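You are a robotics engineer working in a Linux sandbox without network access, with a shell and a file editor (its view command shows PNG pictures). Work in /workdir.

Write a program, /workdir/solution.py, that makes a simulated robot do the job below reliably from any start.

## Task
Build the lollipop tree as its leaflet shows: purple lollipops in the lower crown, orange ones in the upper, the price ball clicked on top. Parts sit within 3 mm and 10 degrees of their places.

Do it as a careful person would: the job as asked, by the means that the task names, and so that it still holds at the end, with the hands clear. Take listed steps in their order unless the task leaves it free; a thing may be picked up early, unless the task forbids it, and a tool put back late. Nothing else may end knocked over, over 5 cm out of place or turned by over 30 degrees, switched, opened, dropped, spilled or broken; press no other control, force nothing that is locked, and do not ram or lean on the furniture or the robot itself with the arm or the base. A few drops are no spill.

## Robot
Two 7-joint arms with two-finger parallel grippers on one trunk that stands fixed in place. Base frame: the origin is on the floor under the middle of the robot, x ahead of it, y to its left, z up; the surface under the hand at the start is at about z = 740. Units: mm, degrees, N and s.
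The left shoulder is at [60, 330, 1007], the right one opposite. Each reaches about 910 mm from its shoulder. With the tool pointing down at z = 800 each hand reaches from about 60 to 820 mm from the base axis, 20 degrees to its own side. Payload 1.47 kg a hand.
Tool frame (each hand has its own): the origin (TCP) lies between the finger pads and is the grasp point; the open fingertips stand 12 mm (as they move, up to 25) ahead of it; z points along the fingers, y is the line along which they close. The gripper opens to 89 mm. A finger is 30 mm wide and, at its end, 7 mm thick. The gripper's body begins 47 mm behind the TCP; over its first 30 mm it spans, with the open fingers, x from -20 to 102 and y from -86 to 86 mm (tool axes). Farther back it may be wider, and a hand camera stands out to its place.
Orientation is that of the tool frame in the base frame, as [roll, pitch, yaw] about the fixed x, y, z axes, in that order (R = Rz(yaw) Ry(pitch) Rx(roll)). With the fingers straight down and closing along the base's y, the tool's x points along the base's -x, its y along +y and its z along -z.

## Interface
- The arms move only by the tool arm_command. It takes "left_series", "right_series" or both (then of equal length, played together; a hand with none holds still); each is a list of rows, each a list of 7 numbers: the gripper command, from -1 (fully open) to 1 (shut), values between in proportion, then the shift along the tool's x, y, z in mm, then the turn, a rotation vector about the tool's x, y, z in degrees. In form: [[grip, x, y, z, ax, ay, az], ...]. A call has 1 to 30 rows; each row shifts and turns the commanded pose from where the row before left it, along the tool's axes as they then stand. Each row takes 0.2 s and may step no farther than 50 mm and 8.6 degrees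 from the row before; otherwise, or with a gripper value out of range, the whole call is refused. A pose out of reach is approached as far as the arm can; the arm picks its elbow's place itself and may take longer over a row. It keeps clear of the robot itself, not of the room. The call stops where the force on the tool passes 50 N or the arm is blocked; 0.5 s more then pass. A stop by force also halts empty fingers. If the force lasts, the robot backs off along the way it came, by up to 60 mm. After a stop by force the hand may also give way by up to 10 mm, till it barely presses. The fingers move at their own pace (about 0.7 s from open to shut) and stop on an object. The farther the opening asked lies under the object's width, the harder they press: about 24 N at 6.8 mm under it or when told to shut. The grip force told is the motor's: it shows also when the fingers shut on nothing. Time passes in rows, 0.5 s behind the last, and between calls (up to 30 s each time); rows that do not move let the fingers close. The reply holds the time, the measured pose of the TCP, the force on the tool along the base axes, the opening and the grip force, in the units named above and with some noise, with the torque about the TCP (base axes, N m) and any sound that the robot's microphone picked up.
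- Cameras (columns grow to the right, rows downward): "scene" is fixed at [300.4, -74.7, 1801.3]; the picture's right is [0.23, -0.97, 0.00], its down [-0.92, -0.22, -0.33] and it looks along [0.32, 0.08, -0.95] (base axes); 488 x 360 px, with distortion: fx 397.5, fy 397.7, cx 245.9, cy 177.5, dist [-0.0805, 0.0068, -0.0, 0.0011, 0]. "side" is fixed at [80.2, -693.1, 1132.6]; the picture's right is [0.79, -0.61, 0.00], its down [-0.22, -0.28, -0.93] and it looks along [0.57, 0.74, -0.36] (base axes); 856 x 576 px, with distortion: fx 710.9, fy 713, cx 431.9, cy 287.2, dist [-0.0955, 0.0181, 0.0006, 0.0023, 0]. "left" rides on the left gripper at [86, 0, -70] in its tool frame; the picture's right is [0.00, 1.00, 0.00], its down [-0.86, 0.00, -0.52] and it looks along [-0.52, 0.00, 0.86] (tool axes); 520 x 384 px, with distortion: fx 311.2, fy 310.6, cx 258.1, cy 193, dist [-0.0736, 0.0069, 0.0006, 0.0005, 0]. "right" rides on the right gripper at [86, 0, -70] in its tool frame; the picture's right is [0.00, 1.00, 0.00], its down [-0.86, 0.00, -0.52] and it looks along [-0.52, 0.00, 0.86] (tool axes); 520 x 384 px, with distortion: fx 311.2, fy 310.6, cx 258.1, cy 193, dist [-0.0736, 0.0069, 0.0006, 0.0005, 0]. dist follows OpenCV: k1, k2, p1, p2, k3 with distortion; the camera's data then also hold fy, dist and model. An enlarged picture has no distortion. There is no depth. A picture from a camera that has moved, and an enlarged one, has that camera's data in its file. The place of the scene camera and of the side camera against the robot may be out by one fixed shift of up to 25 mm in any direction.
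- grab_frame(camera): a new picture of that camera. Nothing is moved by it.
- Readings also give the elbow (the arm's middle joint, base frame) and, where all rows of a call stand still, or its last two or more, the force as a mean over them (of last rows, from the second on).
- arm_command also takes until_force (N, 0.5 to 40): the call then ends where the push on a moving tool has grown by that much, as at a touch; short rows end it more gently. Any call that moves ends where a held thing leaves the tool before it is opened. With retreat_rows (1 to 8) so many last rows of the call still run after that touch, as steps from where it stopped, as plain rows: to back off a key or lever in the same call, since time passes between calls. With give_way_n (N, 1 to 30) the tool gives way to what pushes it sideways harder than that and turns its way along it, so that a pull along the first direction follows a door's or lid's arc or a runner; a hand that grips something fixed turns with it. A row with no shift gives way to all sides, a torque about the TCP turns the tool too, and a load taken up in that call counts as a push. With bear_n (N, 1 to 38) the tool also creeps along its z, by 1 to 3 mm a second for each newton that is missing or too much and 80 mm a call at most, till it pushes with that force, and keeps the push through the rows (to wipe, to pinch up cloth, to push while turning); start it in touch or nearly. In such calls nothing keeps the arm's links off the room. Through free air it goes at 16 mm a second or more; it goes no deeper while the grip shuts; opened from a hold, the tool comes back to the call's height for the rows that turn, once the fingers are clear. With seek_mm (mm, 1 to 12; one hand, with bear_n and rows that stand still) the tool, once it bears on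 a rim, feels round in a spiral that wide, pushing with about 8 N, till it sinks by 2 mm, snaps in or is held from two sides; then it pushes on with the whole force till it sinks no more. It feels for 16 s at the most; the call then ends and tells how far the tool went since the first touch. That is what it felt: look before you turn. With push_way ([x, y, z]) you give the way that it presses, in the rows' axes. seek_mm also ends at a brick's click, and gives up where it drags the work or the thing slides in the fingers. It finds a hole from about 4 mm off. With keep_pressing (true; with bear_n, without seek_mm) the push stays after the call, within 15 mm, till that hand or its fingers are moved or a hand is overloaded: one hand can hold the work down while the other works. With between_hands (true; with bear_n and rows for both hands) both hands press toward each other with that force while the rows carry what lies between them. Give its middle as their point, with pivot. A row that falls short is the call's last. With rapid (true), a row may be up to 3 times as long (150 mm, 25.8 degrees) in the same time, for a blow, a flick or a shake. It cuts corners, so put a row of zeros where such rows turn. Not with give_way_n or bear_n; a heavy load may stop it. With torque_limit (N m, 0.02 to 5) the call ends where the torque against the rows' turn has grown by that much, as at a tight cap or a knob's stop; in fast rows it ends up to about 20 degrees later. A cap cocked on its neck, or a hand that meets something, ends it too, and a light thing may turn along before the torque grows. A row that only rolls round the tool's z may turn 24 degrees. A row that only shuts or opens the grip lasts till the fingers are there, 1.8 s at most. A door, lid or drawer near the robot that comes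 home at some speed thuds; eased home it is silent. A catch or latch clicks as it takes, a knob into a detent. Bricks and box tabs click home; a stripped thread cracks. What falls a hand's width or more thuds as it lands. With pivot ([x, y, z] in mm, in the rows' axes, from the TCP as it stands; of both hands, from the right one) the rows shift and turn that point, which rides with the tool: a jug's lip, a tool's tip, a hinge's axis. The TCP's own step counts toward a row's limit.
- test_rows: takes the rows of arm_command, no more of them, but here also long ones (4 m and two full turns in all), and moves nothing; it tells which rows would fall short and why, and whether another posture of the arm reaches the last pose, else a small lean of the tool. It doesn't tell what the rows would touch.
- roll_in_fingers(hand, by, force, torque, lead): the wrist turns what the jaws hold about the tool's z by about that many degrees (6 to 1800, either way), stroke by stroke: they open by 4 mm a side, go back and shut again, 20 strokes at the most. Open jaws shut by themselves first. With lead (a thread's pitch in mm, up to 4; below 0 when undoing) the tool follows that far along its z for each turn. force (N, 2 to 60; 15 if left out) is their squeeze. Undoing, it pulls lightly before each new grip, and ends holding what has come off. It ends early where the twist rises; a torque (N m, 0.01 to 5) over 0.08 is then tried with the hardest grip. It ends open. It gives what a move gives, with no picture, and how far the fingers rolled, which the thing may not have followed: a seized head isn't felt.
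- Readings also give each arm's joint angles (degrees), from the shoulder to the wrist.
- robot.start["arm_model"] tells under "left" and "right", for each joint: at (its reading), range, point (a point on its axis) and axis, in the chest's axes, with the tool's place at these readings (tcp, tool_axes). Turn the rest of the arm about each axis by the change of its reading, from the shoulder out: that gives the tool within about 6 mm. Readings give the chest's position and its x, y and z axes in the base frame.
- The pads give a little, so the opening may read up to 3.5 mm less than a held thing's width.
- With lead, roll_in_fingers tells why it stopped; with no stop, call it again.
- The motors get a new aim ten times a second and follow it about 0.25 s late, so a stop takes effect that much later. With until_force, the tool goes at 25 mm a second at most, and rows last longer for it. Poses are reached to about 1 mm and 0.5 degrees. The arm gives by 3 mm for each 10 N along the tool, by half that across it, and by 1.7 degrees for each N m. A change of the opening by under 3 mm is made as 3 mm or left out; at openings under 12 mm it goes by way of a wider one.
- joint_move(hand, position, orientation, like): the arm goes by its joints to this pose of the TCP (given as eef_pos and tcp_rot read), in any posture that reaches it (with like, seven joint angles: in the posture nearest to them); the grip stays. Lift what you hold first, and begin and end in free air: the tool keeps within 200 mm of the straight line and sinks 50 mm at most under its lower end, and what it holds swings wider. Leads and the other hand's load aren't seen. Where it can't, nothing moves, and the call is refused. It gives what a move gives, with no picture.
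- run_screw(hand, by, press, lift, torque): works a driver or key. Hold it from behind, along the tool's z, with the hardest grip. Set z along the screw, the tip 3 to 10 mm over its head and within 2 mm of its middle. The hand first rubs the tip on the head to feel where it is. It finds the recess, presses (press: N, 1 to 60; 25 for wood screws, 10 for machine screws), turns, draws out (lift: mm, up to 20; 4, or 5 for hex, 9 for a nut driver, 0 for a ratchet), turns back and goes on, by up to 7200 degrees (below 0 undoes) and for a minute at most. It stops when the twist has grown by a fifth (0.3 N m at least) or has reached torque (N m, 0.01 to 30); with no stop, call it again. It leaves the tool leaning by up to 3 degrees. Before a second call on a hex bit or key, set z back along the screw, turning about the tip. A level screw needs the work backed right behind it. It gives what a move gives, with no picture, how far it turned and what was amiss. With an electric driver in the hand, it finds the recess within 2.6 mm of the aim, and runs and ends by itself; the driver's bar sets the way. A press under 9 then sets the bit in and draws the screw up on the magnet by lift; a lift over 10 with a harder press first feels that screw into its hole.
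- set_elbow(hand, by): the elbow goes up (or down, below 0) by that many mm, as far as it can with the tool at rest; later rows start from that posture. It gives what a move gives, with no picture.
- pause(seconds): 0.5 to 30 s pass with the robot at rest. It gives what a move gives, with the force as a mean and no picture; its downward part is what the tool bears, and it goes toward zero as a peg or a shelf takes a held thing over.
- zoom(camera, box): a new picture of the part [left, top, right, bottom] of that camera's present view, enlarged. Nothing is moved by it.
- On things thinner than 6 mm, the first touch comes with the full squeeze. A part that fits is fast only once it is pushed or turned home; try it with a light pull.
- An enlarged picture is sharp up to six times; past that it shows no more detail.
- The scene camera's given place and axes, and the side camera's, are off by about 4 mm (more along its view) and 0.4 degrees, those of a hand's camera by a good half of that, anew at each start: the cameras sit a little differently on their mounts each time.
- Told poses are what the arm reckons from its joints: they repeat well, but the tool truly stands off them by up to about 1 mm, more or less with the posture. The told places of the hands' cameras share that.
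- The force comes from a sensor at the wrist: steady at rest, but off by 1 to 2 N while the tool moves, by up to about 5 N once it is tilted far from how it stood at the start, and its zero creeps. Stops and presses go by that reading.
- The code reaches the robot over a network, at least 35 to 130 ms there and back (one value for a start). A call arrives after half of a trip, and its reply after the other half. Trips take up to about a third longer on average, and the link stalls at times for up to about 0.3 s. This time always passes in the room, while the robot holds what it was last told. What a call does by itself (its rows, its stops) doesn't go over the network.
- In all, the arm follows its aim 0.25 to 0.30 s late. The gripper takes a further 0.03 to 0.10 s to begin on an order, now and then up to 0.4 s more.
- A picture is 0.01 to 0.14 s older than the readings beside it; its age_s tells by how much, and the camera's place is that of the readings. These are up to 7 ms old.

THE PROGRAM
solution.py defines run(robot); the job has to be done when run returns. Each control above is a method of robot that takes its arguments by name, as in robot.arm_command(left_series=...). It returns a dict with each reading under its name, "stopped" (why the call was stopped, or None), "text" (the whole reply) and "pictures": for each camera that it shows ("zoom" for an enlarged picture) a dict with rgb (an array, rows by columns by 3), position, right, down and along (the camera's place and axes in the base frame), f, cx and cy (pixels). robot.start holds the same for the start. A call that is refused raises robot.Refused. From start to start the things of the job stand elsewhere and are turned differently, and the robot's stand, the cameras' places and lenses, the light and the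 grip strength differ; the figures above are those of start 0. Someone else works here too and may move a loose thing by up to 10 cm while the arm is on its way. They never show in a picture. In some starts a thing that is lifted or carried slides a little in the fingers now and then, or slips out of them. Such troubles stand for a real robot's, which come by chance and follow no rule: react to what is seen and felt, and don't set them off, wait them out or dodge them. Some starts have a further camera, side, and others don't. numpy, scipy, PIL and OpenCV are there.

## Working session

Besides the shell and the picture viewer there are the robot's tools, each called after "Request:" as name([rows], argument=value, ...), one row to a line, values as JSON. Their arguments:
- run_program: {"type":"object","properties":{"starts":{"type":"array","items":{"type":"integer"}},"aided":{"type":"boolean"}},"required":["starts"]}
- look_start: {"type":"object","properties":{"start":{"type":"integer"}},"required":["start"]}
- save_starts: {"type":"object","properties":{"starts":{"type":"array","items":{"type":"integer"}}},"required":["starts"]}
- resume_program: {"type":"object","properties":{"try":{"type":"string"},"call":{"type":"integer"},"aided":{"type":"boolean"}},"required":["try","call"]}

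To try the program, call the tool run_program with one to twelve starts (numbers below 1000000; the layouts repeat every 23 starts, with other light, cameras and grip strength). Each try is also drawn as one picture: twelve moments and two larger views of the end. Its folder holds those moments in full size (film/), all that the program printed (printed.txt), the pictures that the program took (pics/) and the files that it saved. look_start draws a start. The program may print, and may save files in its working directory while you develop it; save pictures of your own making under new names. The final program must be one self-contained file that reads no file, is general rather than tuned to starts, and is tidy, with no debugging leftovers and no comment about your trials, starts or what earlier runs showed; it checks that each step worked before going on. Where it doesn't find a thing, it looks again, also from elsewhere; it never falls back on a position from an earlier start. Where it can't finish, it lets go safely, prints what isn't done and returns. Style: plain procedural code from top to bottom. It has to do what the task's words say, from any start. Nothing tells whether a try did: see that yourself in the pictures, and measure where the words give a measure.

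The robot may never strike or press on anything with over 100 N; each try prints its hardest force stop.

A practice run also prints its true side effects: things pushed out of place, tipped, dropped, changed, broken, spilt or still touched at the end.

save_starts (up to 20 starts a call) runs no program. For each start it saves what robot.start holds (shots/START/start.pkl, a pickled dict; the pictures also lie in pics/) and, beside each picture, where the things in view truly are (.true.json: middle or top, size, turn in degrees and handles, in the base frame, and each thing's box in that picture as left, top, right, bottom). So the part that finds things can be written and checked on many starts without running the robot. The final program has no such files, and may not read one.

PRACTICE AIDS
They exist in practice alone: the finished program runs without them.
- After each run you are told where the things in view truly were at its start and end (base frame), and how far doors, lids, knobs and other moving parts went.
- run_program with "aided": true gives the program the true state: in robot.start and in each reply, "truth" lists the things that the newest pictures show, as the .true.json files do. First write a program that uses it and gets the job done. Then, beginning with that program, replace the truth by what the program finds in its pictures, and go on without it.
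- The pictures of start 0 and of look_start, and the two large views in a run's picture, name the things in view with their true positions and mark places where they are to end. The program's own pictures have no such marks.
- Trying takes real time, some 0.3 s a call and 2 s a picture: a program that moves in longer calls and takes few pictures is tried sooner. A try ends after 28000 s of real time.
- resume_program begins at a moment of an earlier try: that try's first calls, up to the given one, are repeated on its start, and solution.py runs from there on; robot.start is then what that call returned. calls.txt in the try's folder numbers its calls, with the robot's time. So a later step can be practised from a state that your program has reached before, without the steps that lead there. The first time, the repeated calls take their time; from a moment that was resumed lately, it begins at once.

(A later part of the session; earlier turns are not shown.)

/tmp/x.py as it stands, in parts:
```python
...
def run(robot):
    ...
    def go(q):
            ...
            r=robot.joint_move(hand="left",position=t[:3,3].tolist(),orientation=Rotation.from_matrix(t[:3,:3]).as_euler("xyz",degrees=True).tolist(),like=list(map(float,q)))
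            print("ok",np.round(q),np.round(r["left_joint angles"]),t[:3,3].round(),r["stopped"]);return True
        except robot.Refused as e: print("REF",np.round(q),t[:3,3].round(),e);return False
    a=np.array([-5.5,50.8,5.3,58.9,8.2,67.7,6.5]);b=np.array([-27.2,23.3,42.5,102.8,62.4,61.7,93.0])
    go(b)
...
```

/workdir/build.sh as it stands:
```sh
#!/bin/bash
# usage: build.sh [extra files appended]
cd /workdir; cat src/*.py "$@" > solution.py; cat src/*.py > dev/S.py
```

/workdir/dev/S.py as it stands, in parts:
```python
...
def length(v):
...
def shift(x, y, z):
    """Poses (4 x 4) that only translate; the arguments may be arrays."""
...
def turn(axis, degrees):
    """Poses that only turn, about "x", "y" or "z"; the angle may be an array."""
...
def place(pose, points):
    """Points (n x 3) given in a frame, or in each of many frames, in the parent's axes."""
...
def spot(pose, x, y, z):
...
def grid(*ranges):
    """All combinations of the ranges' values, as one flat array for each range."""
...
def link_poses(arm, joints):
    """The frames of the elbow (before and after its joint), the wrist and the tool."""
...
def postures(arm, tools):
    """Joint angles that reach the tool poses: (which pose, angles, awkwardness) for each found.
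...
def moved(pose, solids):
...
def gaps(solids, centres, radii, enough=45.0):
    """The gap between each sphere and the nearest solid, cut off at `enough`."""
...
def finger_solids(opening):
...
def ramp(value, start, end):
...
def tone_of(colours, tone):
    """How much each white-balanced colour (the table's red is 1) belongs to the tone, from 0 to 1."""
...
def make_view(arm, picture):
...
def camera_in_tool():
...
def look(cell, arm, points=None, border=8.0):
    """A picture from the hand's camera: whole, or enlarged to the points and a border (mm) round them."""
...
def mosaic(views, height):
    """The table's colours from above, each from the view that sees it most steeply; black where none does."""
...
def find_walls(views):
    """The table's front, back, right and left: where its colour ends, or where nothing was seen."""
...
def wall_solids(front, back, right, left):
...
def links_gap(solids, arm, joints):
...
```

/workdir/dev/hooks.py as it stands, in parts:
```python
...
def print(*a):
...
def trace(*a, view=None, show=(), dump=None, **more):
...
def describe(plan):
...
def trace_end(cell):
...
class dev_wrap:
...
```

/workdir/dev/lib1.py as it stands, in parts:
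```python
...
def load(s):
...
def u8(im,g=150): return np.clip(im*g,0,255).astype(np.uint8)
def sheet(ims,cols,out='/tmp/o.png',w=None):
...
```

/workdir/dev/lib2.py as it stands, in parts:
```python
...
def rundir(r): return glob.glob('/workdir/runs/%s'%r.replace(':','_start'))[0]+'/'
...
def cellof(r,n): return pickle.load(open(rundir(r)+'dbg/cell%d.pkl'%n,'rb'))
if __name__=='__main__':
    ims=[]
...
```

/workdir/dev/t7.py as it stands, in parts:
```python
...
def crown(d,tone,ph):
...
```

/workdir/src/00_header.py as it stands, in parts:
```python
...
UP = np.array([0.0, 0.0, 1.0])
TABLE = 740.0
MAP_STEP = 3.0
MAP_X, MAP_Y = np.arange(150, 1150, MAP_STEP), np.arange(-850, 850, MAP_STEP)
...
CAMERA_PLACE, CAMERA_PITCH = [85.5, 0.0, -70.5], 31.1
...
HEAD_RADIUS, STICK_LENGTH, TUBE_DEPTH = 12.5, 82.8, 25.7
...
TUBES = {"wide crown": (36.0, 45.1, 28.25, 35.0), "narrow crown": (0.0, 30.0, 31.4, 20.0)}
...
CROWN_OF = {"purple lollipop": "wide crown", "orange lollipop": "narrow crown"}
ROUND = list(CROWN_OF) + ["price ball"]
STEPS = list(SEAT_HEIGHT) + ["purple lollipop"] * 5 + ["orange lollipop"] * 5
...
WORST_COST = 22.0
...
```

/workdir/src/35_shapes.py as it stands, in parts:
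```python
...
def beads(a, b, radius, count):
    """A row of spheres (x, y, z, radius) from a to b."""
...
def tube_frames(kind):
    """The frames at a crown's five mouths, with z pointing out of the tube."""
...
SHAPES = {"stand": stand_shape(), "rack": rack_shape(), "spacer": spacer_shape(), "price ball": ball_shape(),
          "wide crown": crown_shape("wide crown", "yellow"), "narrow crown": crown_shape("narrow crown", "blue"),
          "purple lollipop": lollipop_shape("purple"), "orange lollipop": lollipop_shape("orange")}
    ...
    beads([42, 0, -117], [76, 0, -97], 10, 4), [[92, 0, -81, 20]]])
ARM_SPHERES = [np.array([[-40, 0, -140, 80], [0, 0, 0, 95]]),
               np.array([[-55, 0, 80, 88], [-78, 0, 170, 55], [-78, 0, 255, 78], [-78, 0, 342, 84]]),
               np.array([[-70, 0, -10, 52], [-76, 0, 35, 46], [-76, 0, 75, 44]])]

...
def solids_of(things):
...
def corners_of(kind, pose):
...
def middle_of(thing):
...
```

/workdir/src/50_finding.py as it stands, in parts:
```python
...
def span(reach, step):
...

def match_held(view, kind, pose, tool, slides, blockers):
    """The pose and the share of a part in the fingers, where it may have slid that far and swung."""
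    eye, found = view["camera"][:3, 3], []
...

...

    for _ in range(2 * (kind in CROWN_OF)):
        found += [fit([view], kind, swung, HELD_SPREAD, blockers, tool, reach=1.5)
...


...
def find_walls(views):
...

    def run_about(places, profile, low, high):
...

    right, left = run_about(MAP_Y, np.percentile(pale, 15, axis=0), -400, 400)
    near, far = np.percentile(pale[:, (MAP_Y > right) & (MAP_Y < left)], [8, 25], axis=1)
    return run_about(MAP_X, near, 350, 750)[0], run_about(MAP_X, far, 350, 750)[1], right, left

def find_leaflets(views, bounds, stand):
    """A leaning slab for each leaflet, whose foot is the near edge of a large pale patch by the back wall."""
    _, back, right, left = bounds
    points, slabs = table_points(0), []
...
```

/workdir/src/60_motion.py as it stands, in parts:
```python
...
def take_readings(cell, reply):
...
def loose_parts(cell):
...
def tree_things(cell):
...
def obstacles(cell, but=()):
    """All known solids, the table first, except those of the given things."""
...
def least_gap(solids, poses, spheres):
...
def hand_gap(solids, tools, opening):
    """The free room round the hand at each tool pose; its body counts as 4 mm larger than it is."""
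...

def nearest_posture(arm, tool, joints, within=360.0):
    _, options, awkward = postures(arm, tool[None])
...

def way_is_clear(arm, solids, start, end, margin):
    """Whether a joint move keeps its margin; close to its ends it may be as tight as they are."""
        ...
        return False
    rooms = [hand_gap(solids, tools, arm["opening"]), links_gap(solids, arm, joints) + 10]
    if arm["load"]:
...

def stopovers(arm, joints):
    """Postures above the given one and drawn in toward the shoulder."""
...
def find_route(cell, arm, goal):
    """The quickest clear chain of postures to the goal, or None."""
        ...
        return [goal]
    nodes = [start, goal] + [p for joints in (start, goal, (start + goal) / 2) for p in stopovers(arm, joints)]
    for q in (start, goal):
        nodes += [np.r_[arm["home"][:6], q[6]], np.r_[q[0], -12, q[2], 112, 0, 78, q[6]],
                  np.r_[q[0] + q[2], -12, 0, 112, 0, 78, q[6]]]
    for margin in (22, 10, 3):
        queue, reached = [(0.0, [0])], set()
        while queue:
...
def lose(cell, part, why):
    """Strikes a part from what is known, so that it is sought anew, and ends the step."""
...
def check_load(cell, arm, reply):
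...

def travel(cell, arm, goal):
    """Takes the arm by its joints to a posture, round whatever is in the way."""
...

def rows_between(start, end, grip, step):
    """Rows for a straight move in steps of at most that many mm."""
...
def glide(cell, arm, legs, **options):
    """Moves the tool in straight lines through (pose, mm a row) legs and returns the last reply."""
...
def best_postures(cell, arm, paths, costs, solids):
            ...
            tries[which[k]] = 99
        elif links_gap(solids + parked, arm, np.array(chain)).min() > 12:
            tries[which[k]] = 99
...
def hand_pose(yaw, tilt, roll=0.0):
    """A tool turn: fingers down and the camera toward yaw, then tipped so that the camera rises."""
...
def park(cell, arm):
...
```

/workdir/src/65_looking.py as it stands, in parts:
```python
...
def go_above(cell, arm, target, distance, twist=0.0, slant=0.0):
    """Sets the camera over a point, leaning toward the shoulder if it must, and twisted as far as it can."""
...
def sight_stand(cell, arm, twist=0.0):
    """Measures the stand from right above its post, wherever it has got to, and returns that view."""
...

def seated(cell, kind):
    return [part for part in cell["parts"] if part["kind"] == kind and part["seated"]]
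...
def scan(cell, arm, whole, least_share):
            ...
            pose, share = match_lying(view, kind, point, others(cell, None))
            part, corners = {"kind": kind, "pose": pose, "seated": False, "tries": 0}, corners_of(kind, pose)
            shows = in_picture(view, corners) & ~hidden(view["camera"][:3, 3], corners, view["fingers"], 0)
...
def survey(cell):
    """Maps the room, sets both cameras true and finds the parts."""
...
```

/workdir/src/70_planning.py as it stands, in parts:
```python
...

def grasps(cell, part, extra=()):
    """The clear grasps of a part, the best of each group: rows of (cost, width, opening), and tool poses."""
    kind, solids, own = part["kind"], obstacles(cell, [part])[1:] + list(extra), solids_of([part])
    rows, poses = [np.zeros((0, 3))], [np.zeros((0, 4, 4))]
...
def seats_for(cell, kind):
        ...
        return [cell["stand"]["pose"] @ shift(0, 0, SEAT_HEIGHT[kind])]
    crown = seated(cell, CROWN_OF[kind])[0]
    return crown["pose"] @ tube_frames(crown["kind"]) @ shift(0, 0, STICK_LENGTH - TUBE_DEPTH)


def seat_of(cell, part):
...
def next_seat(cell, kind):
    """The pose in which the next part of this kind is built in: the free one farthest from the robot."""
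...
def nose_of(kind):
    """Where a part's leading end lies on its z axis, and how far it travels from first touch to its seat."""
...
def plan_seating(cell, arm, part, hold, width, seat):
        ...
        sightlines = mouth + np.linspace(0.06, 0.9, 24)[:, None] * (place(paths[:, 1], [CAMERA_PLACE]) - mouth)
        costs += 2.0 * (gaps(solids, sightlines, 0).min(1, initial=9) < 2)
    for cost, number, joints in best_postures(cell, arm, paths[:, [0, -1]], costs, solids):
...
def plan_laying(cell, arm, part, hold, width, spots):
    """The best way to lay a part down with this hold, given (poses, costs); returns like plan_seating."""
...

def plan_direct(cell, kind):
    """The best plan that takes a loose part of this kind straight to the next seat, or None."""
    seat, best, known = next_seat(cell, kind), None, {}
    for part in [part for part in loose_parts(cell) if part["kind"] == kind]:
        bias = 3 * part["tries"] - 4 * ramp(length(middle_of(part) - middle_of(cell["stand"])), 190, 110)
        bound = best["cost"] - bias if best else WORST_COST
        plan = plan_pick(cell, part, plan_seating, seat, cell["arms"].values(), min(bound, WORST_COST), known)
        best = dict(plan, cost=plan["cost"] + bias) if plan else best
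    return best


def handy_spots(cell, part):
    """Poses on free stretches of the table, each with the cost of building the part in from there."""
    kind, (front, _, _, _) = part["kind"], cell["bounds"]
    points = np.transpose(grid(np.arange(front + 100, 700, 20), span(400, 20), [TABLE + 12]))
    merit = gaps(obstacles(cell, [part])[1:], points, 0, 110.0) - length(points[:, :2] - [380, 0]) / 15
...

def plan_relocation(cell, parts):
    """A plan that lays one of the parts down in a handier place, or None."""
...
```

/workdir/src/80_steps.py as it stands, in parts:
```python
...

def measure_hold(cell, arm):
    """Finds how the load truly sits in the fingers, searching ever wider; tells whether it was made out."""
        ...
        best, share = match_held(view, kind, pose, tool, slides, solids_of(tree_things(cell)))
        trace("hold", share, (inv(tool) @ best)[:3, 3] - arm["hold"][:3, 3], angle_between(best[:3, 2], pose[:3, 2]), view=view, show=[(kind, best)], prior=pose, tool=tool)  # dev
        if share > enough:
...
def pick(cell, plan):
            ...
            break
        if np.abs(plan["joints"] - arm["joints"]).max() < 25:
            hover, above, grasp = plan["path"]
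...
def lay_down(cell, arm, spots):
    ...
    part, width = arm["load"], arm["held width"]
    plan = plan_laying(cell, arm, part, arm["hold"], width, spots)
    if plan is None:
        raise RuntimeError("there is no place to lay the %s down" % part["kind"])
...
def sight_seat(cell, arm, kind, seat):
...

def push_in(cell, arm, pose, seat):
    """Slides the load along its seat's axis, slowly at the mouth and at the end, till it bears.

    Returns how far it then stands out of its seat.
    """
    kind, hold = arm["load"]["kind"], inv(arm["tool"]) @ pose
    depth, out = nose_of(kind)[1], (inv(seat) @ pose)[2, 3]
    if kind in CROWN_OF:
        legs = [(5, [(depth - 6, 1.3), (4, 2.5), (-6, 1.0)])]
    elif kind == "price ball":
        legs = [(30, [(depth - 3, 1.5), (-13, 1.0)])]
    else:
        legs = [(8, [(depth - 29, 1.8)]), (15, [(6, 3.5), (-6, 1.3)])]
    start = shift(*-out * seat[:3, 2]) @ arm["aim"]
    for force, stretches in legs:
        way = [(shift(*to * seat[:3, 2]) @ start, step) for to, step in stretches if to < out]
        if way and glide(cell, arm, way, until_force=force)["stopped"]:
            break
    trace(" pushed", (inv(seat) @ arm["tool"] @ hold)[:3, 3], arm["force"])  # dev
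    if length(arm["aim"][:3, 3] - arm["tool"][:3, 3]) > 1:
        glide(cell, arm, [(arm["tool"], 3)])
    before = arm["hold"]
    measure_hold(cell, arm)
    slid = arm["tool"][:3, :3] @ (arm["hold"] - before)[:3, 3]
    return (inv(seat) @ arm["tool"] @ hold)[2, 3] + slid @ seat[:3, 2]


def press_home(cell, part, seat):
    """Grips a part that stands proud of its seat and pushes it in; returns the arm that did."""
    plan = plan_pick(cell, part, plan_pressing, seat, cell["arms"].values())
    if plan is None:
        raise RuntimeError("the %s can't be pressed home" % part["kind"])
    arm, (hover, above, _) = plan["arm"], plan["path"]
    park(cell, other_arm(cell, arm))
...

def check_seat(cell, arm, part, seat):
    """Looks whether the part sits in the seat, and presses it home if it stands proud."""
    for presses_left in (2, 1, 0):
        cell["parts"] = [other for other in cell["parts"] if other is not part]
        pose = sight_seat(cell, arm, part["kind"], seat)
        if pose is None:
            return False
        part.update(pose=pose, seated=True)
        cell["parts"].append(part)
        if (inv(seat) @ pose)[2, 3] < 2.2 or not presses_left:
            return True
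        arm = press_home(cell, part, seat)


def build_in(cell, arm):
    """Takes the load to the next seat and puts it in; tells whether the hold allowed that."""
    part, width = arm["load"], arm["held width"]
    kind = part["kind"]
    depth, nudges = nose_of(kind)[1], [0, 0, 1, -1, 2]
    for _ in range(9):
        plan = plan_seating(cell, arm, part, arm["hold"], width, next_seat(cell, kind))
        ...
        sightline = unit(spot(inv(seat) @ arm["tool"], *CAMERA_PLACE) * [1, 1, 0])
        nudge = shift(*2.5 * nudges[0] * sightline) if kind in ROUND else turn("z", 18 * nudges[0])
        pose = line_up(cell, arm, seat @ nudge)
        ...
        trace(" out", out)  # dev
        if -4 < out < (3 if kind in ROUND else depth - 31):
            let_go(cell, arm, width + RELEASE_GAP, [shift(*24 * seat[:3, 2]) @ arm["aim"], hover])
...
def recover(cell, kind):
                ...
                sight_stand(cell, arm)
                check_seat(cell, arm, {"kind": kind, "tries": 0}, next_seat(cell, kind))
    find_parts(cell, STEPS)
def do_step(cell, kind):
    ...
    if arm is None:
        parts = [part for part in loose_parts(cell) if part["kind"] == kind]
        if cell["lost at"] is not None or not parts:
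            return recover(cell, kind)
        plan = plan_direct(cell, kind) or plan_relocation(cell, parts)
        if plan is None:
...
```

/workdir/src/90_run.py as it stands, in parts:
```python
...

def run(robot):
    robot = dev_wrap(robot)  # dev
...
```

```bash
cd /workdir/dev && cat lib1.py | head -50; python3 - <<'E'
from lib2 import *
for r in range(4):
    f=sorted(glob.glob(rundir('012:%d'%r)+'dbg/cell*.pkl'))[0];c=pickle.load(open(f,'rb'));print(r,np.array(c['bounds']))
E
head -c 1500 ../runs/012_start1/calls.txt | tr '\n' ';'; ls ../runs/012_start1/pics | head -20 | tr '\n' ' '
```

```text
import sys,pickle,glob,time; sys.path.insert(0,'/workdir/dev')
from S import *
import S
from PIL import Image
np.set_printoptions(precision=2,suppress=True,linewidth=170)
def load(s):
    f=sorted(glob.glob(f'/workdir/runs/00[67]_start{s}/rec.pkl'))[-1]
    rec,truth=pickle.load(open(f,'rb'))
    st=pickle.load(open(f'/workdir/shots/{s}/start.pkl','rb'))
    cell={'arms':{h:dict(arm_links(st,h),name=h,mount=np.eye(4),load=None) for h in('left','right')},'room':[],'clutter':[],'parts':[],'stand':None}
    take_readings(cell,st)
    for h,a in cell['arms'].items():
        p=[r for r in rec if r[1]==h][0][2]
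        a['table colour']=np.median(p['rgb'][20:260,60:-60].reshape(-1,3),0)
    out=[]
    for label,h,p,tool,op in rec:
        a=cell['arms'][h];a['tool']=tool;a['opening']=op
        v=make_view(a,p);v['hand']=h;v['rgb']=p['rgb'];out.append((label,v))
    return cell,out,truth
def u8(im,g=150): return np.clip(im*g,0,255).astype(np.uint8)
def sheet(ims,cols,out='/tmp/o.png',w=None):
    if w: ims=[cv2.resize(i,(w,int(w*i.shape[0]/i.shape[1])),interpolation=cv2.INTER_AREA) for i in ims]
    H=max(i.shape[0] for i in ims);W=max(i.shape[1] for i in ims);R=-(-len(ims)//cols)
    o=np.zeros((R*H,cols*W,3),np.uint8)
    for k,i in enumerate(ims):
        if i.ndim==2:i=np.dstack([i]*3)
        o[k//cols*H:k//cols*H+i.shape[0],k%cols*W:k%cols*W+i.shape[1]]=i
    Image.fromarray(o).save(out)
def draw(v,kind,pose,im=None,blockers=(),txt=None):
    im=u8(v['image']) if im is None else im
    P,n,o,c,px=edges_of(v,kind,pose,0.8,blockers)
    m=ramp(c,0.05,0.3)*ramp(np.abs(o)-0.6*px,0.8,0.3)
    for p,k in zip(project(v,P),m): cv2.circle(im,(int(p[0]*16),int(p[1]*16)),22,(0,255,0) if k>.5 else (255,0,0),-1,shift=4)
    if txt: cv2.putText(im,txt,(5,30),0,1,(0,0,255),2)
    return im
0 [ 165.  996. -844.  644.]
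1 [ 348.  999. -847.  542.]
2 [ 171.  996. -844.  644.]
3 [ 165. 1050. -844.  743.]
1 1.5 s arm_command;2 5.1 s joint_move;3 6.5 s joint_move;4 8.8 s joint_move;5 11.4 s joint_move;6 11.4 s grab_frame;7 11.5 s grab_frame;8 12.8 s joint_move;9 12.8 s grab_frame;10 14.3 s joint_move;11 14.3 s grab_frame;12 15.8 s arm_command;13 17.5 s joint_move;14 18.9 s arm_command;15 20.1 s joint_move;16 20.2 s grab_frame;17 20.3 s grab_frame;18 21.7 s joint_move;19 21.8 s grab_frame;20 23.2 s joint_move;21 23.3 s grab_frame;22 25.9 s arm_command;23 28.8 s joint_move;24 31.7 s joint_move;25 31.8 s zoom;26 34.5 s joint_move;27 34.6 s zoom;28 37.4 s joint_move;29 37.4 s zoom;30 40.6 s joint_move;31 45.2 s joint_move;32 45.2 s zoom;33 47.9 s joint_move;34 48.0 s zoom;35 50.7 s joint_move;36 50.8 s zoom;37 53.3 s arm_command;38 55.7 s joint_move;39 55.8 s grab_frame;40 55.9 s zoom;41 56.0 s zoom;42 56.2 s zoom;43 56.4 s zoom;44 56.6 s zoom;45 56.8 s zoom;46 58.2 s joint_move;47 58.3 s grab_frame;48 58.4 s zoom;49 58.9 s zoom;50 59.1 s zoom;51 59.4 s zoom;52 59.6 s zoom;53 59.8 s zoom;54 61.5 s joint_move;55 61.6 s grab_frame;56 63.1 s arm_command;57 65.7 s joint_move;58 67.1 s arm_command;59 69.1 s joint_move;60 69.2 s grab_frame;61 69.3 s zoom;62 69.5 s zoom;63 71.0 s joint_move;64 71.1 s grab_frame;65 71.2 s zoom;66 75.5 s joint_move;67 76.9 s arm_command;68 77.9 s arm_command;69 83.0 s joint_move;70 83.1 s zoom;71 85.9 s arm_command;72 87.7 s arm_command;73 91.3 s arm_command;74 92.3 s arm_command;75 95.0 s arm_command;76 95.0 s zoom;77 96.3 s joint_move;78 97.5 s joint_move000_left.json 000_left.png 000_right.json 000_right.png 000_scene.json 000_scene.png 000_side.json 000_side.png 008_left.json 008_left.png 009_left.json 009_left.png 011_left.json 011_left.png 013_left.json 013_left.png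 019_right.json 019_right.png 020_right.json 020_right.png 
```

```bash
cd /workdir/dev && cat >> lib2.py <<'E'
def sweep_views(r):
    R=rundir(r);c=pickle.load(open(sorted(glob.glob(R+'dbg/cell*.pkl'))[0],'rb'));V=[]
    fs=[f for f in sorted(glob.glob(R+'pics/0[0-3]?_[lr]*.json')) if '000' not in f and 'true' not in f]
    for f in fs:
        j=json.load(open(f));j['rgb']=np.array(Image.open(f[:-4]+'png').convert('RGB'));a=c['arms'][f.split('_')[-1][:-5]]
        a['opening']=0;v=make_view(a,j);v['fingers']=moved(v['told']@inv(camera_in_tool()),finger_solids(0))
        if not V or length(V[-1]['told'][:3,3]-v['told'][:3,3])>1: V.append(v)
    return c,V[:6]
E
python3 - <<'E'
import re
s=open('lib2.py').read();a=s.index("if __name__");b=s.index("def sweep_views");open('lib2.py','w').write(s[:a]+s[b:]+s[a:b])
E
python3 - <<'E'
from lib2 import *
ims=[]
for r in (0,1):
    c,V=sweep_views('012:%d'%r);m=mosaic(V,0);print(find_walls(V));ims+=[u8(m),u8(tone_of(m,'pale'),255)]
sheet(ims,2)
E
```

```text
(np.float64(165.0), np.float64(996.0), np.float64(-838.0), np.float64(644.0))
(np.float64(348.0), np.float64(999.0), np.float64(-847.0), np.float64(542.0))
```

View /tmp/o.png

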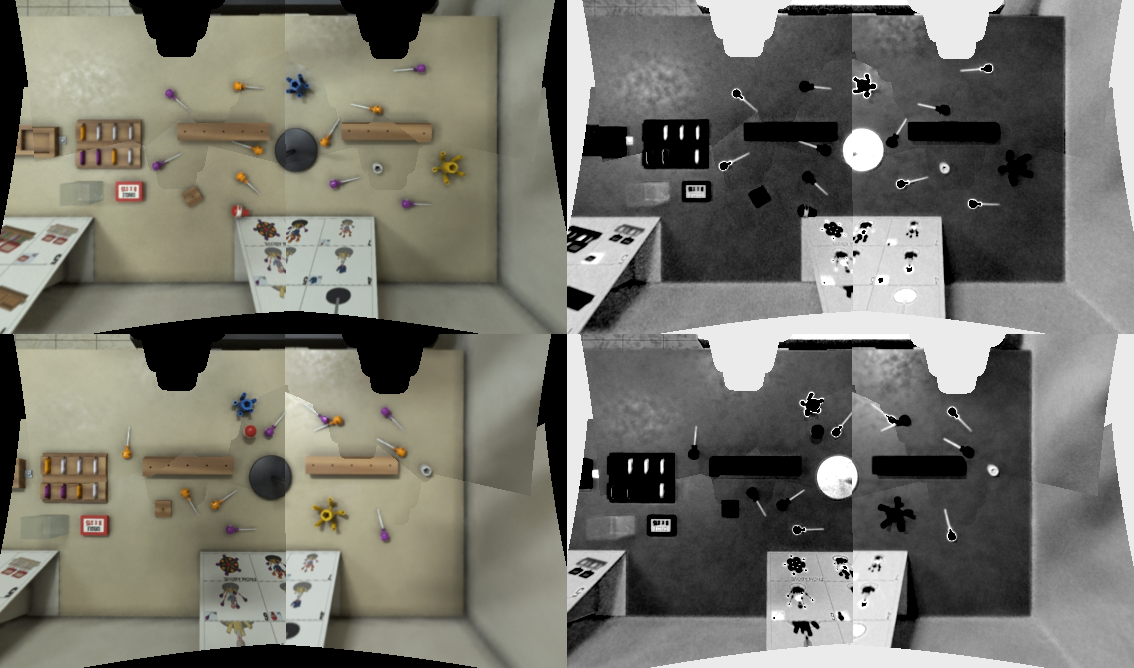

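```bash
cd /workdir && python3 - <<'E'
s=open('/tmp/x.py').read()
a=s.index('    a=np.array([-5.5');b=s.index('SH =')
s=s[:a].replace('print("ok",np.round(q),np.round(r["left_joint angles"]),t[:3,3].round(),r["stopped"]);return True','print(np.round(r["left_joint angles"]),r["left_elbow"],"gap %.0f"%links_gap(wall_solids(200,1000,-850,542),arm,np.array(r["left_joint angles"])),r["stopped"],[l for l in r["text"].split("\\n") if "leant" in l]);return not r["stopped"] and "leant" not in r["text"]')+'''    a=np.array([10.3,-7.1,-4.6,118.5,65.3,86.5,92.9]);b=np.array([40.4,-30.4,-27.5,138.9,71.7,68.2,140.3])
    for f in np.arange(.9,1.6,.03):
        if not go(a+f*(b-a)): break
'''+s[b:]
open('/tmp/x.py','w').write(s)
E
./build.sh /tmp/x.py
```

```text
(no output)
```

Request:
resume_program(try="012_start1", call=462)

```text
start 1: the program ran to its end; ended at 584 s after 9 calls; force stops 0; side effects: lolly purple is still touched; picture: runs/016_start1/film.png
truly, at the start (base frame, mm): black tree stand middle [575.0, -40.0, 817.0], turned -90.0 degrees; wide crown middle [687.0, 142.0, 761.0], turned 98.0 degrees; lollipop middle [387.0, 100.0, 748.0], turned 143.0 degrees; lollipop middle [718.0, 294.0, 748.0], turned 103.0 degrees; lollipop middle [406.0, 329.0, 748.0], turned -45.0 degrees; lollipop middle [417.0, -27.0, 748.0], turned 50.0 degrees; lollipop middle [731.0, -128.0, 748.0], turned 1.0 degrees; narrow crown middle [362.0, -129.0, 761.0], turned 79.0 degrees; lollipop middle [421.0, 135.0, 748.0], turned -162.0 degrees; lollipop middle [484.0, 321.0, 748.0], turned 152.0 degrees; lollipop middle [640.0, -178.0, 748.0], turned 34.0 degrees; lollipop middle [472.0, -465.0, 748.0], turned 87.0 degrees; lollipop middle [651.0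, -277.0, 748.0], turned -61.0 degrees; white spacer middle [550.0, 422.0, 755.0], turned 68.0 degrees; red price ball middle [444.0, -109.0, 764.0], turned -175.0 degrees; wooden lollipop rack middle [540.0, 205.0, 756.0], turned -90.0 degrees
truly, at the end (base frame, mm): black tree stand middle [575.0, -40.0, 817.0], turned -90.0 degrees; wide crown middle [578.0, -37.0, 781.0], turned 52.0 degrees; lollipop middle [542.0, 9.0, 805.0], turned -120.0 degrees; lollipop middle [419.0, 45.0, 1169.0], turned 140.0 degrees; lollipop middle [612.0, 6.0, 805.0], turned 36.0 degrees; lollipop middle [631.0, -61.0, 805.0], turned 8.0 degrees; lollipop middle [573.0, -99.0, 805.0], turned 85.0 degrees; narrow crown middle [577.0, -43.0, 853.0], turned 126.0 degrees; lollipop middle [421.0, 135.0, 748.0], turned -162.0 degrees; lollipop middle [484.0, 321.0, 748.0], turned 152.0 degrees; lollipop middle [640.0, -178.0, 748.0], turned 34.0 degrees; lollipop middle [472.0, -465.0, 748.0], turned 87.0 degrees; lollipop middle [651.0, -277.0, 748.0], turned -61.0 degrees; white spacer middle [575.0, -40.0, 817.0], turned -163.0 degrees; red price ball middle [575.0, -40.0, 906.0], turned -177.0 degrees; thick gum packet middle [541.0, -553.0, 758.0], turned 0.0 degrees
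[ 37. -28. -25. 137.  71.  70. 136.] [-3.0, 405.8, 1287.9] gap 41 None []
[ 37. -28. -25. 137.  72.  70. 137.] [-4.0, 407.1, 1287.0] gap 40 None []
[ 37. -29. -25. 138.  72.  70. 138.] [-7.0, 408.0, 1286.0] gap 39 None []
[ 41. -31. -28. 139.  71.  68. 140.] [-6.1, 420.9, 1283.1] gap 26 None []
[ 41. -31. -28. 139.  72.  68. 141.] [-6.9, 421.0, 1282.0] gap 26 None []
[ 41. -31. -28. 140.  73.  68. 142.] [-8.8, 422.0, 1280.9] gap 25 None []
[ 41. -32. -28. 140.  73.  68. 144.] [-10.9, 422.9, 1281.0] gap 24 None []
[ 41. -32. -28. 141.  73.  68. 145.] [-11.8, 424.0, 1280.2] gap 23 None []
[ 42. -33. -29. 142.  74.  67. 146.] [-10.9, 429.0, 1277.9] gap 18 None ['the left forearm leant on something, up to 34 N']
```

```bash
cd /workdir && python3 - <<'E'
def sub(p,*pairs):
    s=open('src/'+p).read()
    for a,b in zip(pairs[::2],pairs[1::2]):
        assert s.count(a)==1,(p,a,s.count(a))
        s=s.replace(a,b)
    open('src/'+p,'w').write(s)
def cut(p,a,b,new):
    s=open('src/'+p).read();i=s.index(a);j=s.index(b,i) if b else len(s);open('src/'+p,'w').write(s[:i]+new+s[j:])
import inspect
open('dev/ed.py','w').write('''def sub(p,*pairs):
    p='/workdir/src/'+p;s=open(p).read()
    for a,b in zip(pairs[::2],pairs[1::2]):
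        assert s.count(a)==1,(p,a,s.count(a))
        s=s.replace(a,b)
    open(p,'w').write(s)
def cut(p,a,b,new):
    p='/workdir/src/'+p;s=open(p).read();i=s.index(a);j=s.index(b,i) if b else len(s);open(p,'w').write(s[:i]+new+s[j:])
''')
sub('35_shapes.py','''ARM_SPHERES = [np.array([[-40, 0, -140, 80], [0, 0, 0, 95]]),
               np.array([[-55, 0, 80, 88], [-78, 0, 170, 55], [-78, 0, 255, 78], [-78, 0, 342, 84]]),
''','''ARM_SPHERES = [np.r_[[[-40, 0, -140, 80]], beads([0, -55, 0], [0, 55, 0], 67, 3)],
               np.concatenate([beads([x, -y, z], [x, y, z], radius, 2) for x, y, z, radius in
                               ((-55, 42, 80, 64), (-78, 10, 170, 52), (-78, 30, 255, 54), (-78, 38, 342, 60))]),
''')
sub('00_header.py','TABLE = 740.0\n','TABLE, TABLE_DEPTH = 740.0, 800.0\n')
cut('50_finding.py','    near, far = np.percentile','\n\ndef find_leaflets','''    _, back = run_about(MAP_X, np.percentile(pale[:, (MAP_Y > right) & (MAP_Y < left)], 25, axis=1), 350, 750)
    return back - TABLE_DEPTH, back, right, left
''')
cut('60_motion.py','def nearest_posture','def way_is_clear','''def posture_change(a, b):
    """How the joints differ; the first and the third act as one while the upper arm stands upright."""
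    change, lean = np.subtract(b, a), np.radians(a[1])
    change[..., 0], change[..., 2] = change[..., 0] + change[..., 2] * np.cos(lean), change[..., 2] * np.sin(lean)
    return np.abs(change)


def nearest_posture(arm, tool, joints, within):
    _, options, awkward = postures(arm, tool[None])
    change = posture_change(joints, options)
    costs = length(change) / 30 + np.abs(options[:, 2] - joints[2]) / 120 + awkward
    usable = np.flatnonzero(change.max(1, initial=0) < within)
    return options[usable[np.argmin(costs[usable])]] if len(usable) else None


def rooms_at(arm, solids, joints, margin):
    """How much more than their margins the hand, the links and the load have at each posture."""
    tools = link_poses(arm, joints)[3]
    rooms = [hand_gap(solids, tools, arm["opening"]) - margin, links_gap(solids, arm, joints) - max(margin, 15)]
    if arm["load"]:
        rooms.append(least_gap(solids, tools @ arm["hold"], SHAPES[arm["load"]["kind"]]["spheres"]) - margin)
    return np.array(rooms)


''')
cut('60_motion.py','    rooms = [hand_gap(solids, tools, arm["opening"]), links','def stopovers','''    rooms = rooms_at(arm, solids, joints, margin)
    run = np.r_[0, np.cumsum(length(np.diff(place(tools, [[0, 0, 60], CAMERA_PLACE]), axis=0)).max(1))]
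    needed = np.minimum(rooms[:, :1] + 0.08 * run, rooms[:, -1:] + 0.08 * (run[-1] - run)) - 1.5
    return np.all(rooms >= np.minimum(needed, 0))


''')
sub('60_motion.py','''    nodes = [start, goal] + [p for joints in (start, goal, (start + goal) / 2) for p in stopovers(arm, joints)]
''','''    nodes = [posture for joints in (start, goal, (start + goal) / 2) for posture in stopovers(arm, joints)]
''','''    for margin in (22, 10, 3):
''','''    nodes = [start, goal] + list(np.array(nodes)[rooms_at(arm, solids, np.array(nodes), 15).min(0) > 0])
    for margin in (22, 10, 3):
''')
cut('60_motion.py','def travel','def rows_between','''def follow(cell, arm, route):
    """Moves by the joints through the postures, halving a move that is refused; tells whether it got there."""
    while route:
        tool = link_poses(arm, route[0])[3]
        angles = Rotation.from_matrix(tool[:3, :3]).as_euler("xyz", degrees=True)
        try:
            reply = cell["robot"].joint_move(hand=arm["name"], position=tool[:3, 3].tolist(),
                                             orientation=angles.tolist(), like=route[0].tolist())
        except cell["robot"].Refused:
            trace("REFUSED", arm["name"], arm["joints"], route[0])  # dev
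            if np.abs(route[0] - arm["joints"]).max() < 20:
                return False
            route = [(arm["joints"] + route[0]) / 2] + route
            continue
        take_readings(cell, reply)
        trace(" leg", arm["name"], route[0], arm["joints"] - route[0])  # dev
        arm["aim"] = arm["tool"] if reply["stopped"] else tool
        if check_load(cell, arm, reply)["stopped"]:
            raise RuntimeError(reply["stopped"])
        if len(route) > 1 and np.abs(arm["joints"] - route[0]).max() > 20:
            return False
        route = route[1:]
    return True


def travel(cell, arm, goal):
    """Takes the arm to a posture, round whatever is in the way."""
    for _ in range(5):
        if posture_change(arm["joints"], goal).max() < 1:
            return
        route = find_route(cell, arm, goal)
        if route is None:
            break
        for joints in route:
            if not follow(cell, arm, [joints]):
                arm["refused"].append([arm["joints"], joints])
                break
            if joints is not goal and np.abs(arm["joints"] - joints).max() > 20:
                break
        else:
            return
    arm["shunned"].append(goal)
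    raise RuntimeError("the %s arm finds no clear way" % arm["name"])


''')
cut('60_motion.py','def follow','def travel','''def swing(cell, arm, joints):
    """One move by the joints, made in halves where the robot refuses it; tells whether the arm got there."""
    tool, half_way = link_poses(arm, joints)[3], (arm["joints"] + joints) / 2
    angles = Rotation.from_matrix(tool[:3, :3]).as_euler("xyz", degrees=True)
    try:
        reply = cell["robot"].joint_move(hand=arm["name"], position=tool[:3, 3].tolist(),
                                         orientation=angles.tolist(), like=joints.tolist())
    except cell["robot"].Refused:
        trace("REFUSED", arm["name"], arm["joints"], joints)  # dev
        return (np.abs(joints - half_way).max() > 10 and swing(cell, arm, half_way)
                and np.abs(arm["joints"] - half_way).max() < 20 and swing(cell, arm, joints))
    take_readings(cell, reply)
    trace(" leg", arm["name"], joints, arm["joints"] - joints)  # dev
    arm["aim"] = arm["tool"] if reply["stopped"] else tool
    if check_load(cell, arm, reply)["stopped"]:
        raise RuntimeError(reply["stopped"])
    return True


''')
sub('60_motion.py','if not follow(cell, arm, [joints]):','if not swing(cell, arm, joints):',
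 'np.array(chain)).min() > 12','np.array(chain)).min() > 15')
sub('70_planning.py','def grasps(cell, part, extra=()):','def grasps(cell, part):','obstacles(cell, [part])[1:] + list(extra), solids_of','obstacles(cell, [part])[1:], solids_of',
 'costs += 2.0 * (gaps(solids, sightlines, 0).min(1, initial=9) < 2)','costs += 7 * ramp(gaps(solids, sightlines, 0).min(1, initial=9), 3, -1)')
cut('70_planning.py','def handy_spots','def plan_relocation','''def free_points(cell, part):
    """Three points on free stretches of the table, within easy reach and away from the tree."""
    points = np.transpose(grid(np.arange(cell["bounds"][0] + 110, 700, 20), span(400, 20), [TABLE + 12]))
    merit = gaps(obstacles(cell, [part])[1:], points, 0, 110.0) - length(points[:, :2] - [380, 0]) / 15
    merit -= np.maximum(210 - length(points - middle_of(cell["stand"])), 0) / 2
    for _ in range(3):
        point = points[np.argmax(merit)]
        merit[length(points - point) < 130] -= 25
        yield point[:2]


def set_on_table(kind, poses, point):
    """The poses shifted so that the part lies round that point and touches the table."""
    corners = corners_of(kind, poses)
    x, y, _ = ((corners.min(1) + corners.max(1)) / 2).T
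    return shift(point[0] - x, point[1] - y, TABLE - corners[..., 2].min(1)) @ poses


def handy_spots(cell, part):
    """Poses at rest on the table, each with the cost of building the part in from there."""
    kind = part["kind"]
    seat, poses, costs, known = next_seat(cell, kind), [], [], {}
    for point in free_points(cell, part):
        for rest in SHAPES[kind]["rests"]:
            upright = abs(rest[2, 2]) > 0.9
            for pose in set_on_table(kind, turn("z", range(0, 360, 360 if upright else 45)) @ rest, point):
                plan = plan_pick(cell, dict(part, pose=pose), plan_seating, seat, cell["arms"].values(), WORST_COST, known)
                poses.append(pose @ turn("z", range(0, 360, 72 if kind in TUBES and not upright else 12)))
                costs.append(np.full(len(poses[-1]), plan["cost"] if plan else 2 * WORST_COST))
    return np.concatenate(poses), np.concatenate(costs)


def any_spots(cell, arm):
    """Poses in which the load touches the table with the hand above it; the lower it lies, the cheaper."""
    kind, turns = arm["load"]["kind"], hand_pose(*grid(span(150, 30), span(60, 15), span(30, 15))) @ arm["hold"]
    poses = np.concatenate([set_on_table(kind, turns, point) for point in free_points(cell, arm["load"])])
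    return poses, (spot(poses, *SHAPES[kind]["middle"])[:, 2] - TABLE) / 2


''')
sub('70_planning.py','''    crown = seated(cell, CROWN_OF[kind])[0]
    return crown["pose"] @ tube_frames(crown["kind"]) @ shift(0, 0, STICK_LENGTH - TUBE_DEPTH)
''','''    crowns = [crown["pose"] for crown in seated(cell, CROWN_OF[kind])] + seats_for(cell, CROWN_OF[kind])
    return crowns[0] @ tube_frames(CROWN_OF[kind]) @ shift(0, 0, STICK_LENGTH - TUBE_DEPTH)
''')
open('src/70_planning.py','a').write('''

def plan_clearing(cell, kind):
    """A plan that takes away a part of a later step which the grown tree would hem in, or None."""
    grown = [{"kind": one, "pose": seat} for one in set(STEPS) for seat in seats_for(cell, one)]
    later = dict(cell, clutter=cell["clutter"] + solids_of(grown))
    hemmed = [part for part in loose_parts(cell) if part["kind"] != kind and part["tries"] < 2
              and length(middle_of(part) - middle_of(cell["stand"])) < 180
              and not plan_pick(dict(later, parts=[part]), part, lambda *_: (1,), None, cell["arms"].values(), 14)]
    return plan_relocation(cell, hemmed)
''')
cut('80_steps.py','def measure_hold','        trace("hold"','''def measure_hold(cell, arm, free=True):
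    """Finds how the load truly sits in the fingers, searching ever wider; tells whether it was made out."""
    kind, tool, pose = arm["load"]["kind"], arm["tool"], arm["tool"] @ arm["hold"]
    for border, slides, enough in ((16, (0, 5), 0.55), (60, (0, 5, 14), 0.4)):
        view = look(cell, arm, corners_of(kind, pose), border)
        best, share = match_held(view, kind, pose, tool, slides, solids_of(tree_things(cell)), free)
''')
sub('50_finding.py','''slides, blockers):
    """The pose and the share of a part in the fingers, where it may have slid that far and swung."""''','''slides, blockers, free):
    """The pose and the share of a part in the fingers, where it may have slid that far and, if free, swung."""''',
'range(2 * (kind in CROWN_OF))','range(2 * (free and kind in CROWN_OF))')
sub('80_steps.py','''        if np.abs(plan["joints"] - arm["joints"]).max() < 25:''','''        if posture_change(arm["joints"], plan["joints"]).max() < 25:''',
'''    plan = plan_laying(cell, arm, part, arm["hold"], width, spots)
''','''    plan = (plan_laying(cell, arm, part, arm["hold"], width, spots)
            or plan_laying(cell, arm, part, arm["hold"], width, any_spots(cell, arm)))
''','turn("z", 18 * nudges[0])','turn("z", 7 * nudges[0])','[0, 0, 1, -1, 2]','[0, 0, 1, -1, 2, -2]','for _ in range(9):','for _ in range(10):',
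'plan = plan_direct(cell, kind) or plan_relocation','plan = plan_clearing(cell, kind) or plan_direct(cell, kind) or plan_relocation',
'if -4 < out < (3 if kind in ROUND else depth - 31):','if (-3.5 if kind in CROWN_OF else -6) < out < (3.5 if kind in ROUND else depth - 31):')
cut('80_steps.py','def push_in','def press_home','''def push_in(cell, arm, pose, seat):
    """Slides the load along its seat's axis, slowly at the mouth and at the end, till it bears or clicks.

    Returns how far it then stands out of its seat.
    """
    part, hold, unloaded = arm["load"], inv(arm["tool"]) @ pose, arm["force"]
    depth, out = nose_of(part["kind"])[1], (inv(seat) @ pose)[2, 3]
    if part["kind"] in CROWN_OF:
        legs = [(5, [(depth - 6, 1.3), (4, 2.5), (-7, 1.0)])]
    elif part["kind"] == "price ball":
        legs = [(9, [(2, 1.3)])] + [(30, [(to, 1.0)]) for to in (-8, -12, -16, -20, -24, -28, -32)]
    else:
        legs = [(8, [(depth - 29, 1.8)]), (15, [(6, 3.5), (-6, 1.3)])]
    start = shift(*-out * seat[:3, 2]) @ arm["aim"]
    for force, stretches in legs:
        way = [(shift(*to * seat[:3, 2]) @ start, step) for to, step in stretches if to < out]
        if way:
            reply = glide(cell, arm, way, until_force=force)
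            part["clicked"] = any(sound in (reply.get("heard") or "") for sound in ("snap", "click"))
            if reply["stopped"] or part["clicked"] or length(arm["force"] - unloaded) > 28:
                break
    trace(" pushed", (inv(seat) @ arm["tool"] @ hold)[:3, 3], arm["force"])  # dev
    firmly = length(arm["force"] - unloaded) > 25
    if length(arm["aim"][:3, 3] - arm["tool"][:3, 3]) > 1:
        glide(cell, arm, [(arm["tool"], 3)])
    before = arm["hold"]
    measure_hold(cell, arm, free=False)
    out = (inv(seat) @ arm["tool"] @ (hold + arm["hold"] - before))[2, 3]
    part["clicked"] |= firmly and out < 1.5
    return out


''')
cut('80_steps.py','def check_seat','def build_in','''def check_seat(cell, arm, part, seat):
    """Looks whether the part is at its seat. One that stands proud is pressed home; a ring that hangs stays loose."""
    kind = part["kind"]
    for _ in range(3):
        cell["parts"] = [other for other in cell["parts"] if other is not part]
        pose = sight_seat(cell, arm, kind, seat)
        if pose is None:
            return False
        out = (inv(seat) @ pose)[2, 3]
        part.update(pose=pose, seated=kind in ROUND or out < nose_of(kind)[1] - 25)
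        cell["parts"].append(part)
        if not part["seated"] or (out < 2.2 and (part["clicked"] or kind != "price ball")):
            return True
        arm = press_home(cell, part, seat)
    raise RuntimeError("the %s isn't seen to go home" % kind)


''')
sub('80_steps.py','{"kind": kind, "tries": 0}','new_part(kind, None)')
sub('65_looking.py','''{"kind": kind, "pose": pose, "seated": False, "tries": 0}, corners_of''','new_part(kind, pose), corners_of','def seated(cell, kind):','''def new_part(kind, pose):
    return {"kind": kind, "pose": pose, "seated": False, "clicked": False, "tries": 0}


def seated(cell, kind):''')
cut('90_run.py','def run(robot)',None,'''def inspect(cell):
    """Looks at the finished tree from above: the ball and every lollipop have to be in their seats still."""
    arm = min(cell["arms"].values(), key=lambda arm: length(arm["shoulder"] - middle_of(cell["stand"])))
    sight_stand(cell, arm)
    for part in [part for part in cell["parts"] if part["kind"] in ROUND]:
        go_above(cell, arm, cell["stand"]["pose"][:3, 3], 400)
        if not check_seat(cell, arm, part, seat_of(cell, part)):
            lose(cell, part, "is no longer seen in its seat")


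def withdraw(cell):
    """Lays down what a hand still holds, and takes both hands away from the table."""
    for arm in sorted(cell["arms"].values(), key=lambda arm: not arm["load"]):
        try:
            if arm["load"]:
                lay_down(cell, arm, any_spots(cell, arm))
            park(cell, arm)
        except (RuntimeError, cell["robot"].Refused) as trouble:
            print("While withdrawing:", trouble)


def run(robot):
    robot = dev_wrap(robot)  # dev
    cell = new_cell(robot)
    surveyed = inspected = False
    fewest, tries = len(STEPS), 0
    while not inspected and tries < 9:
        try:
            if not surveyed:
                survey(cell)
                surveyed = True
            elif steps_left(cell):
                do_step(cell, steps_left(cell)[0])
            else:
                inspect(cell)
                inspected = True
        except (RuntimeError, robot.Refused) as trouble:
            print("Trying again:", trouble)
        tries = 0 if len(steps_left(cell)) < fewest else tries + 1
        fewest = min(fewest, len(steps_left(cell)))
    withdraw(cell)
    trace_end(cell)  # dev
    if inspected:
        print("The tree is built.")
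    else:
        print("Not done:", ", ".join(steps_left(cell) or ["the last check of the tree"]))
''')
E
./build.sh dev/hooks.py; cd dev; python3 - <<'E'
from lib2 import *
for r,n in (('012:0',74),('012:0',473),('012:1',450),('012:3',76)):
    c=cellof(r,n);c['bounds']=(c['bounds'][1]-800,)+c['bounds'][1:];k=steps_left(c)[0];t=time.time()
    exec(open('hooks.py').read().split('def describe')[1].split('def trace_truth')[0].join(['def describe','']))
    for f in (plan_clearing,plan_direct):
        p=f(c,k);print(r,n,k,p and (p['part']['kind'],describe(p)),'%.1f'%(time.time()-t))
E
```

```text
012:0 74 wide crown None 0.9
012:0 74 wide crown ('wide crown', 'l c1.9 at [650 484] w30/42 a-36 sk-0 o[-27.  43.] roll-0') 3.3
012:0 473 orange lollipop None 0.0
012:0 473 orange lollipop ('orange lollipop', 'r c9.0 at [595 -80] w25/31 a82 sk-20 o[-8. 19.] roll8') 1.4
012:1 450 purple lollipop None 0.0
012:1 450 purple lollipop ('purple lollipop', 'l c14.5 at [751 300] w25/37 a-82 sk-20 o[-8. 19.] roll10') 1.2
012:3 76 wide crown None 3.3
012:3 76 wide crown ('wide crown', 'l c1.9 at [392 425] w30/42 a48 sk-0 o[27. 34.] roll0') 5.6
```

```bash
cd /workdir/dev && python3 - <<'E'
from ed import *
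open('/workdir/src/70_planning.py','a').write('''

def plan_step(cell, kind):
    """The next pick toward building in a part of this kind, or None. An awkward one gives way to a regrip."""
    clearing = plan_clearing(cell, kind)
    if clearing:
        return clearing
    direct = plan_direct(cell, kind)
    if direct is None:
        return plan_relocation(cell, [part for part in loose_parts(cell) if part["kind"] == kind])
    regrip = plan_relocation(cell, [direct["part"]]) if direct["cost"] > 7 and not direct["part"]["tries"] else None
    return regrip if regrip and regrip["cost"] < direct["cost"] - 1 else direct
''')
sub('80_steps.py','''        parts = [part for part in loose_parts(cell) if part["kind"] == kind]
        if cell["lost at"] is not None or not parts:
''','''        if cell["lost at"] is not None or all(part["kind"] != kind for part in loose_parts(cell)):
''','plan_clearing(cell, kind) or plan_direct(cell, kind) or plan_relocation(cell, parts)','plan_step(cell, kind)')
cut('70_planning.py','def plan_direct','def free_points','''def plan_direct(cell, kind):
    """The best plan that takes a loose part of this kind straight to the next seat, or None.

    Parts near the tree go first, parts that have given trouble last.
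    """
    seat, best, rank, known = next_seat(cell, kind), None, np.inf, {}
    for part in [part for part in loose_parts(cell) if part["kind"] == kind]:
        bias = 3 * max(part["tries"] - 1, 0) - 2 * ramp(length(middle_of(part) - middle_of(cell["stand"])), 190, 110)
        plan = plan_pick(cell, part, plan_seating, seat, cell["arms"].values(), min(rank - bias, WORST_COST), known)
        if plan:
            best, rank = plan, plan["cost"] + bias
    return best


''')
E
cd ..; ./build.sh dev/hooks.py
```

```text
(no output)
```

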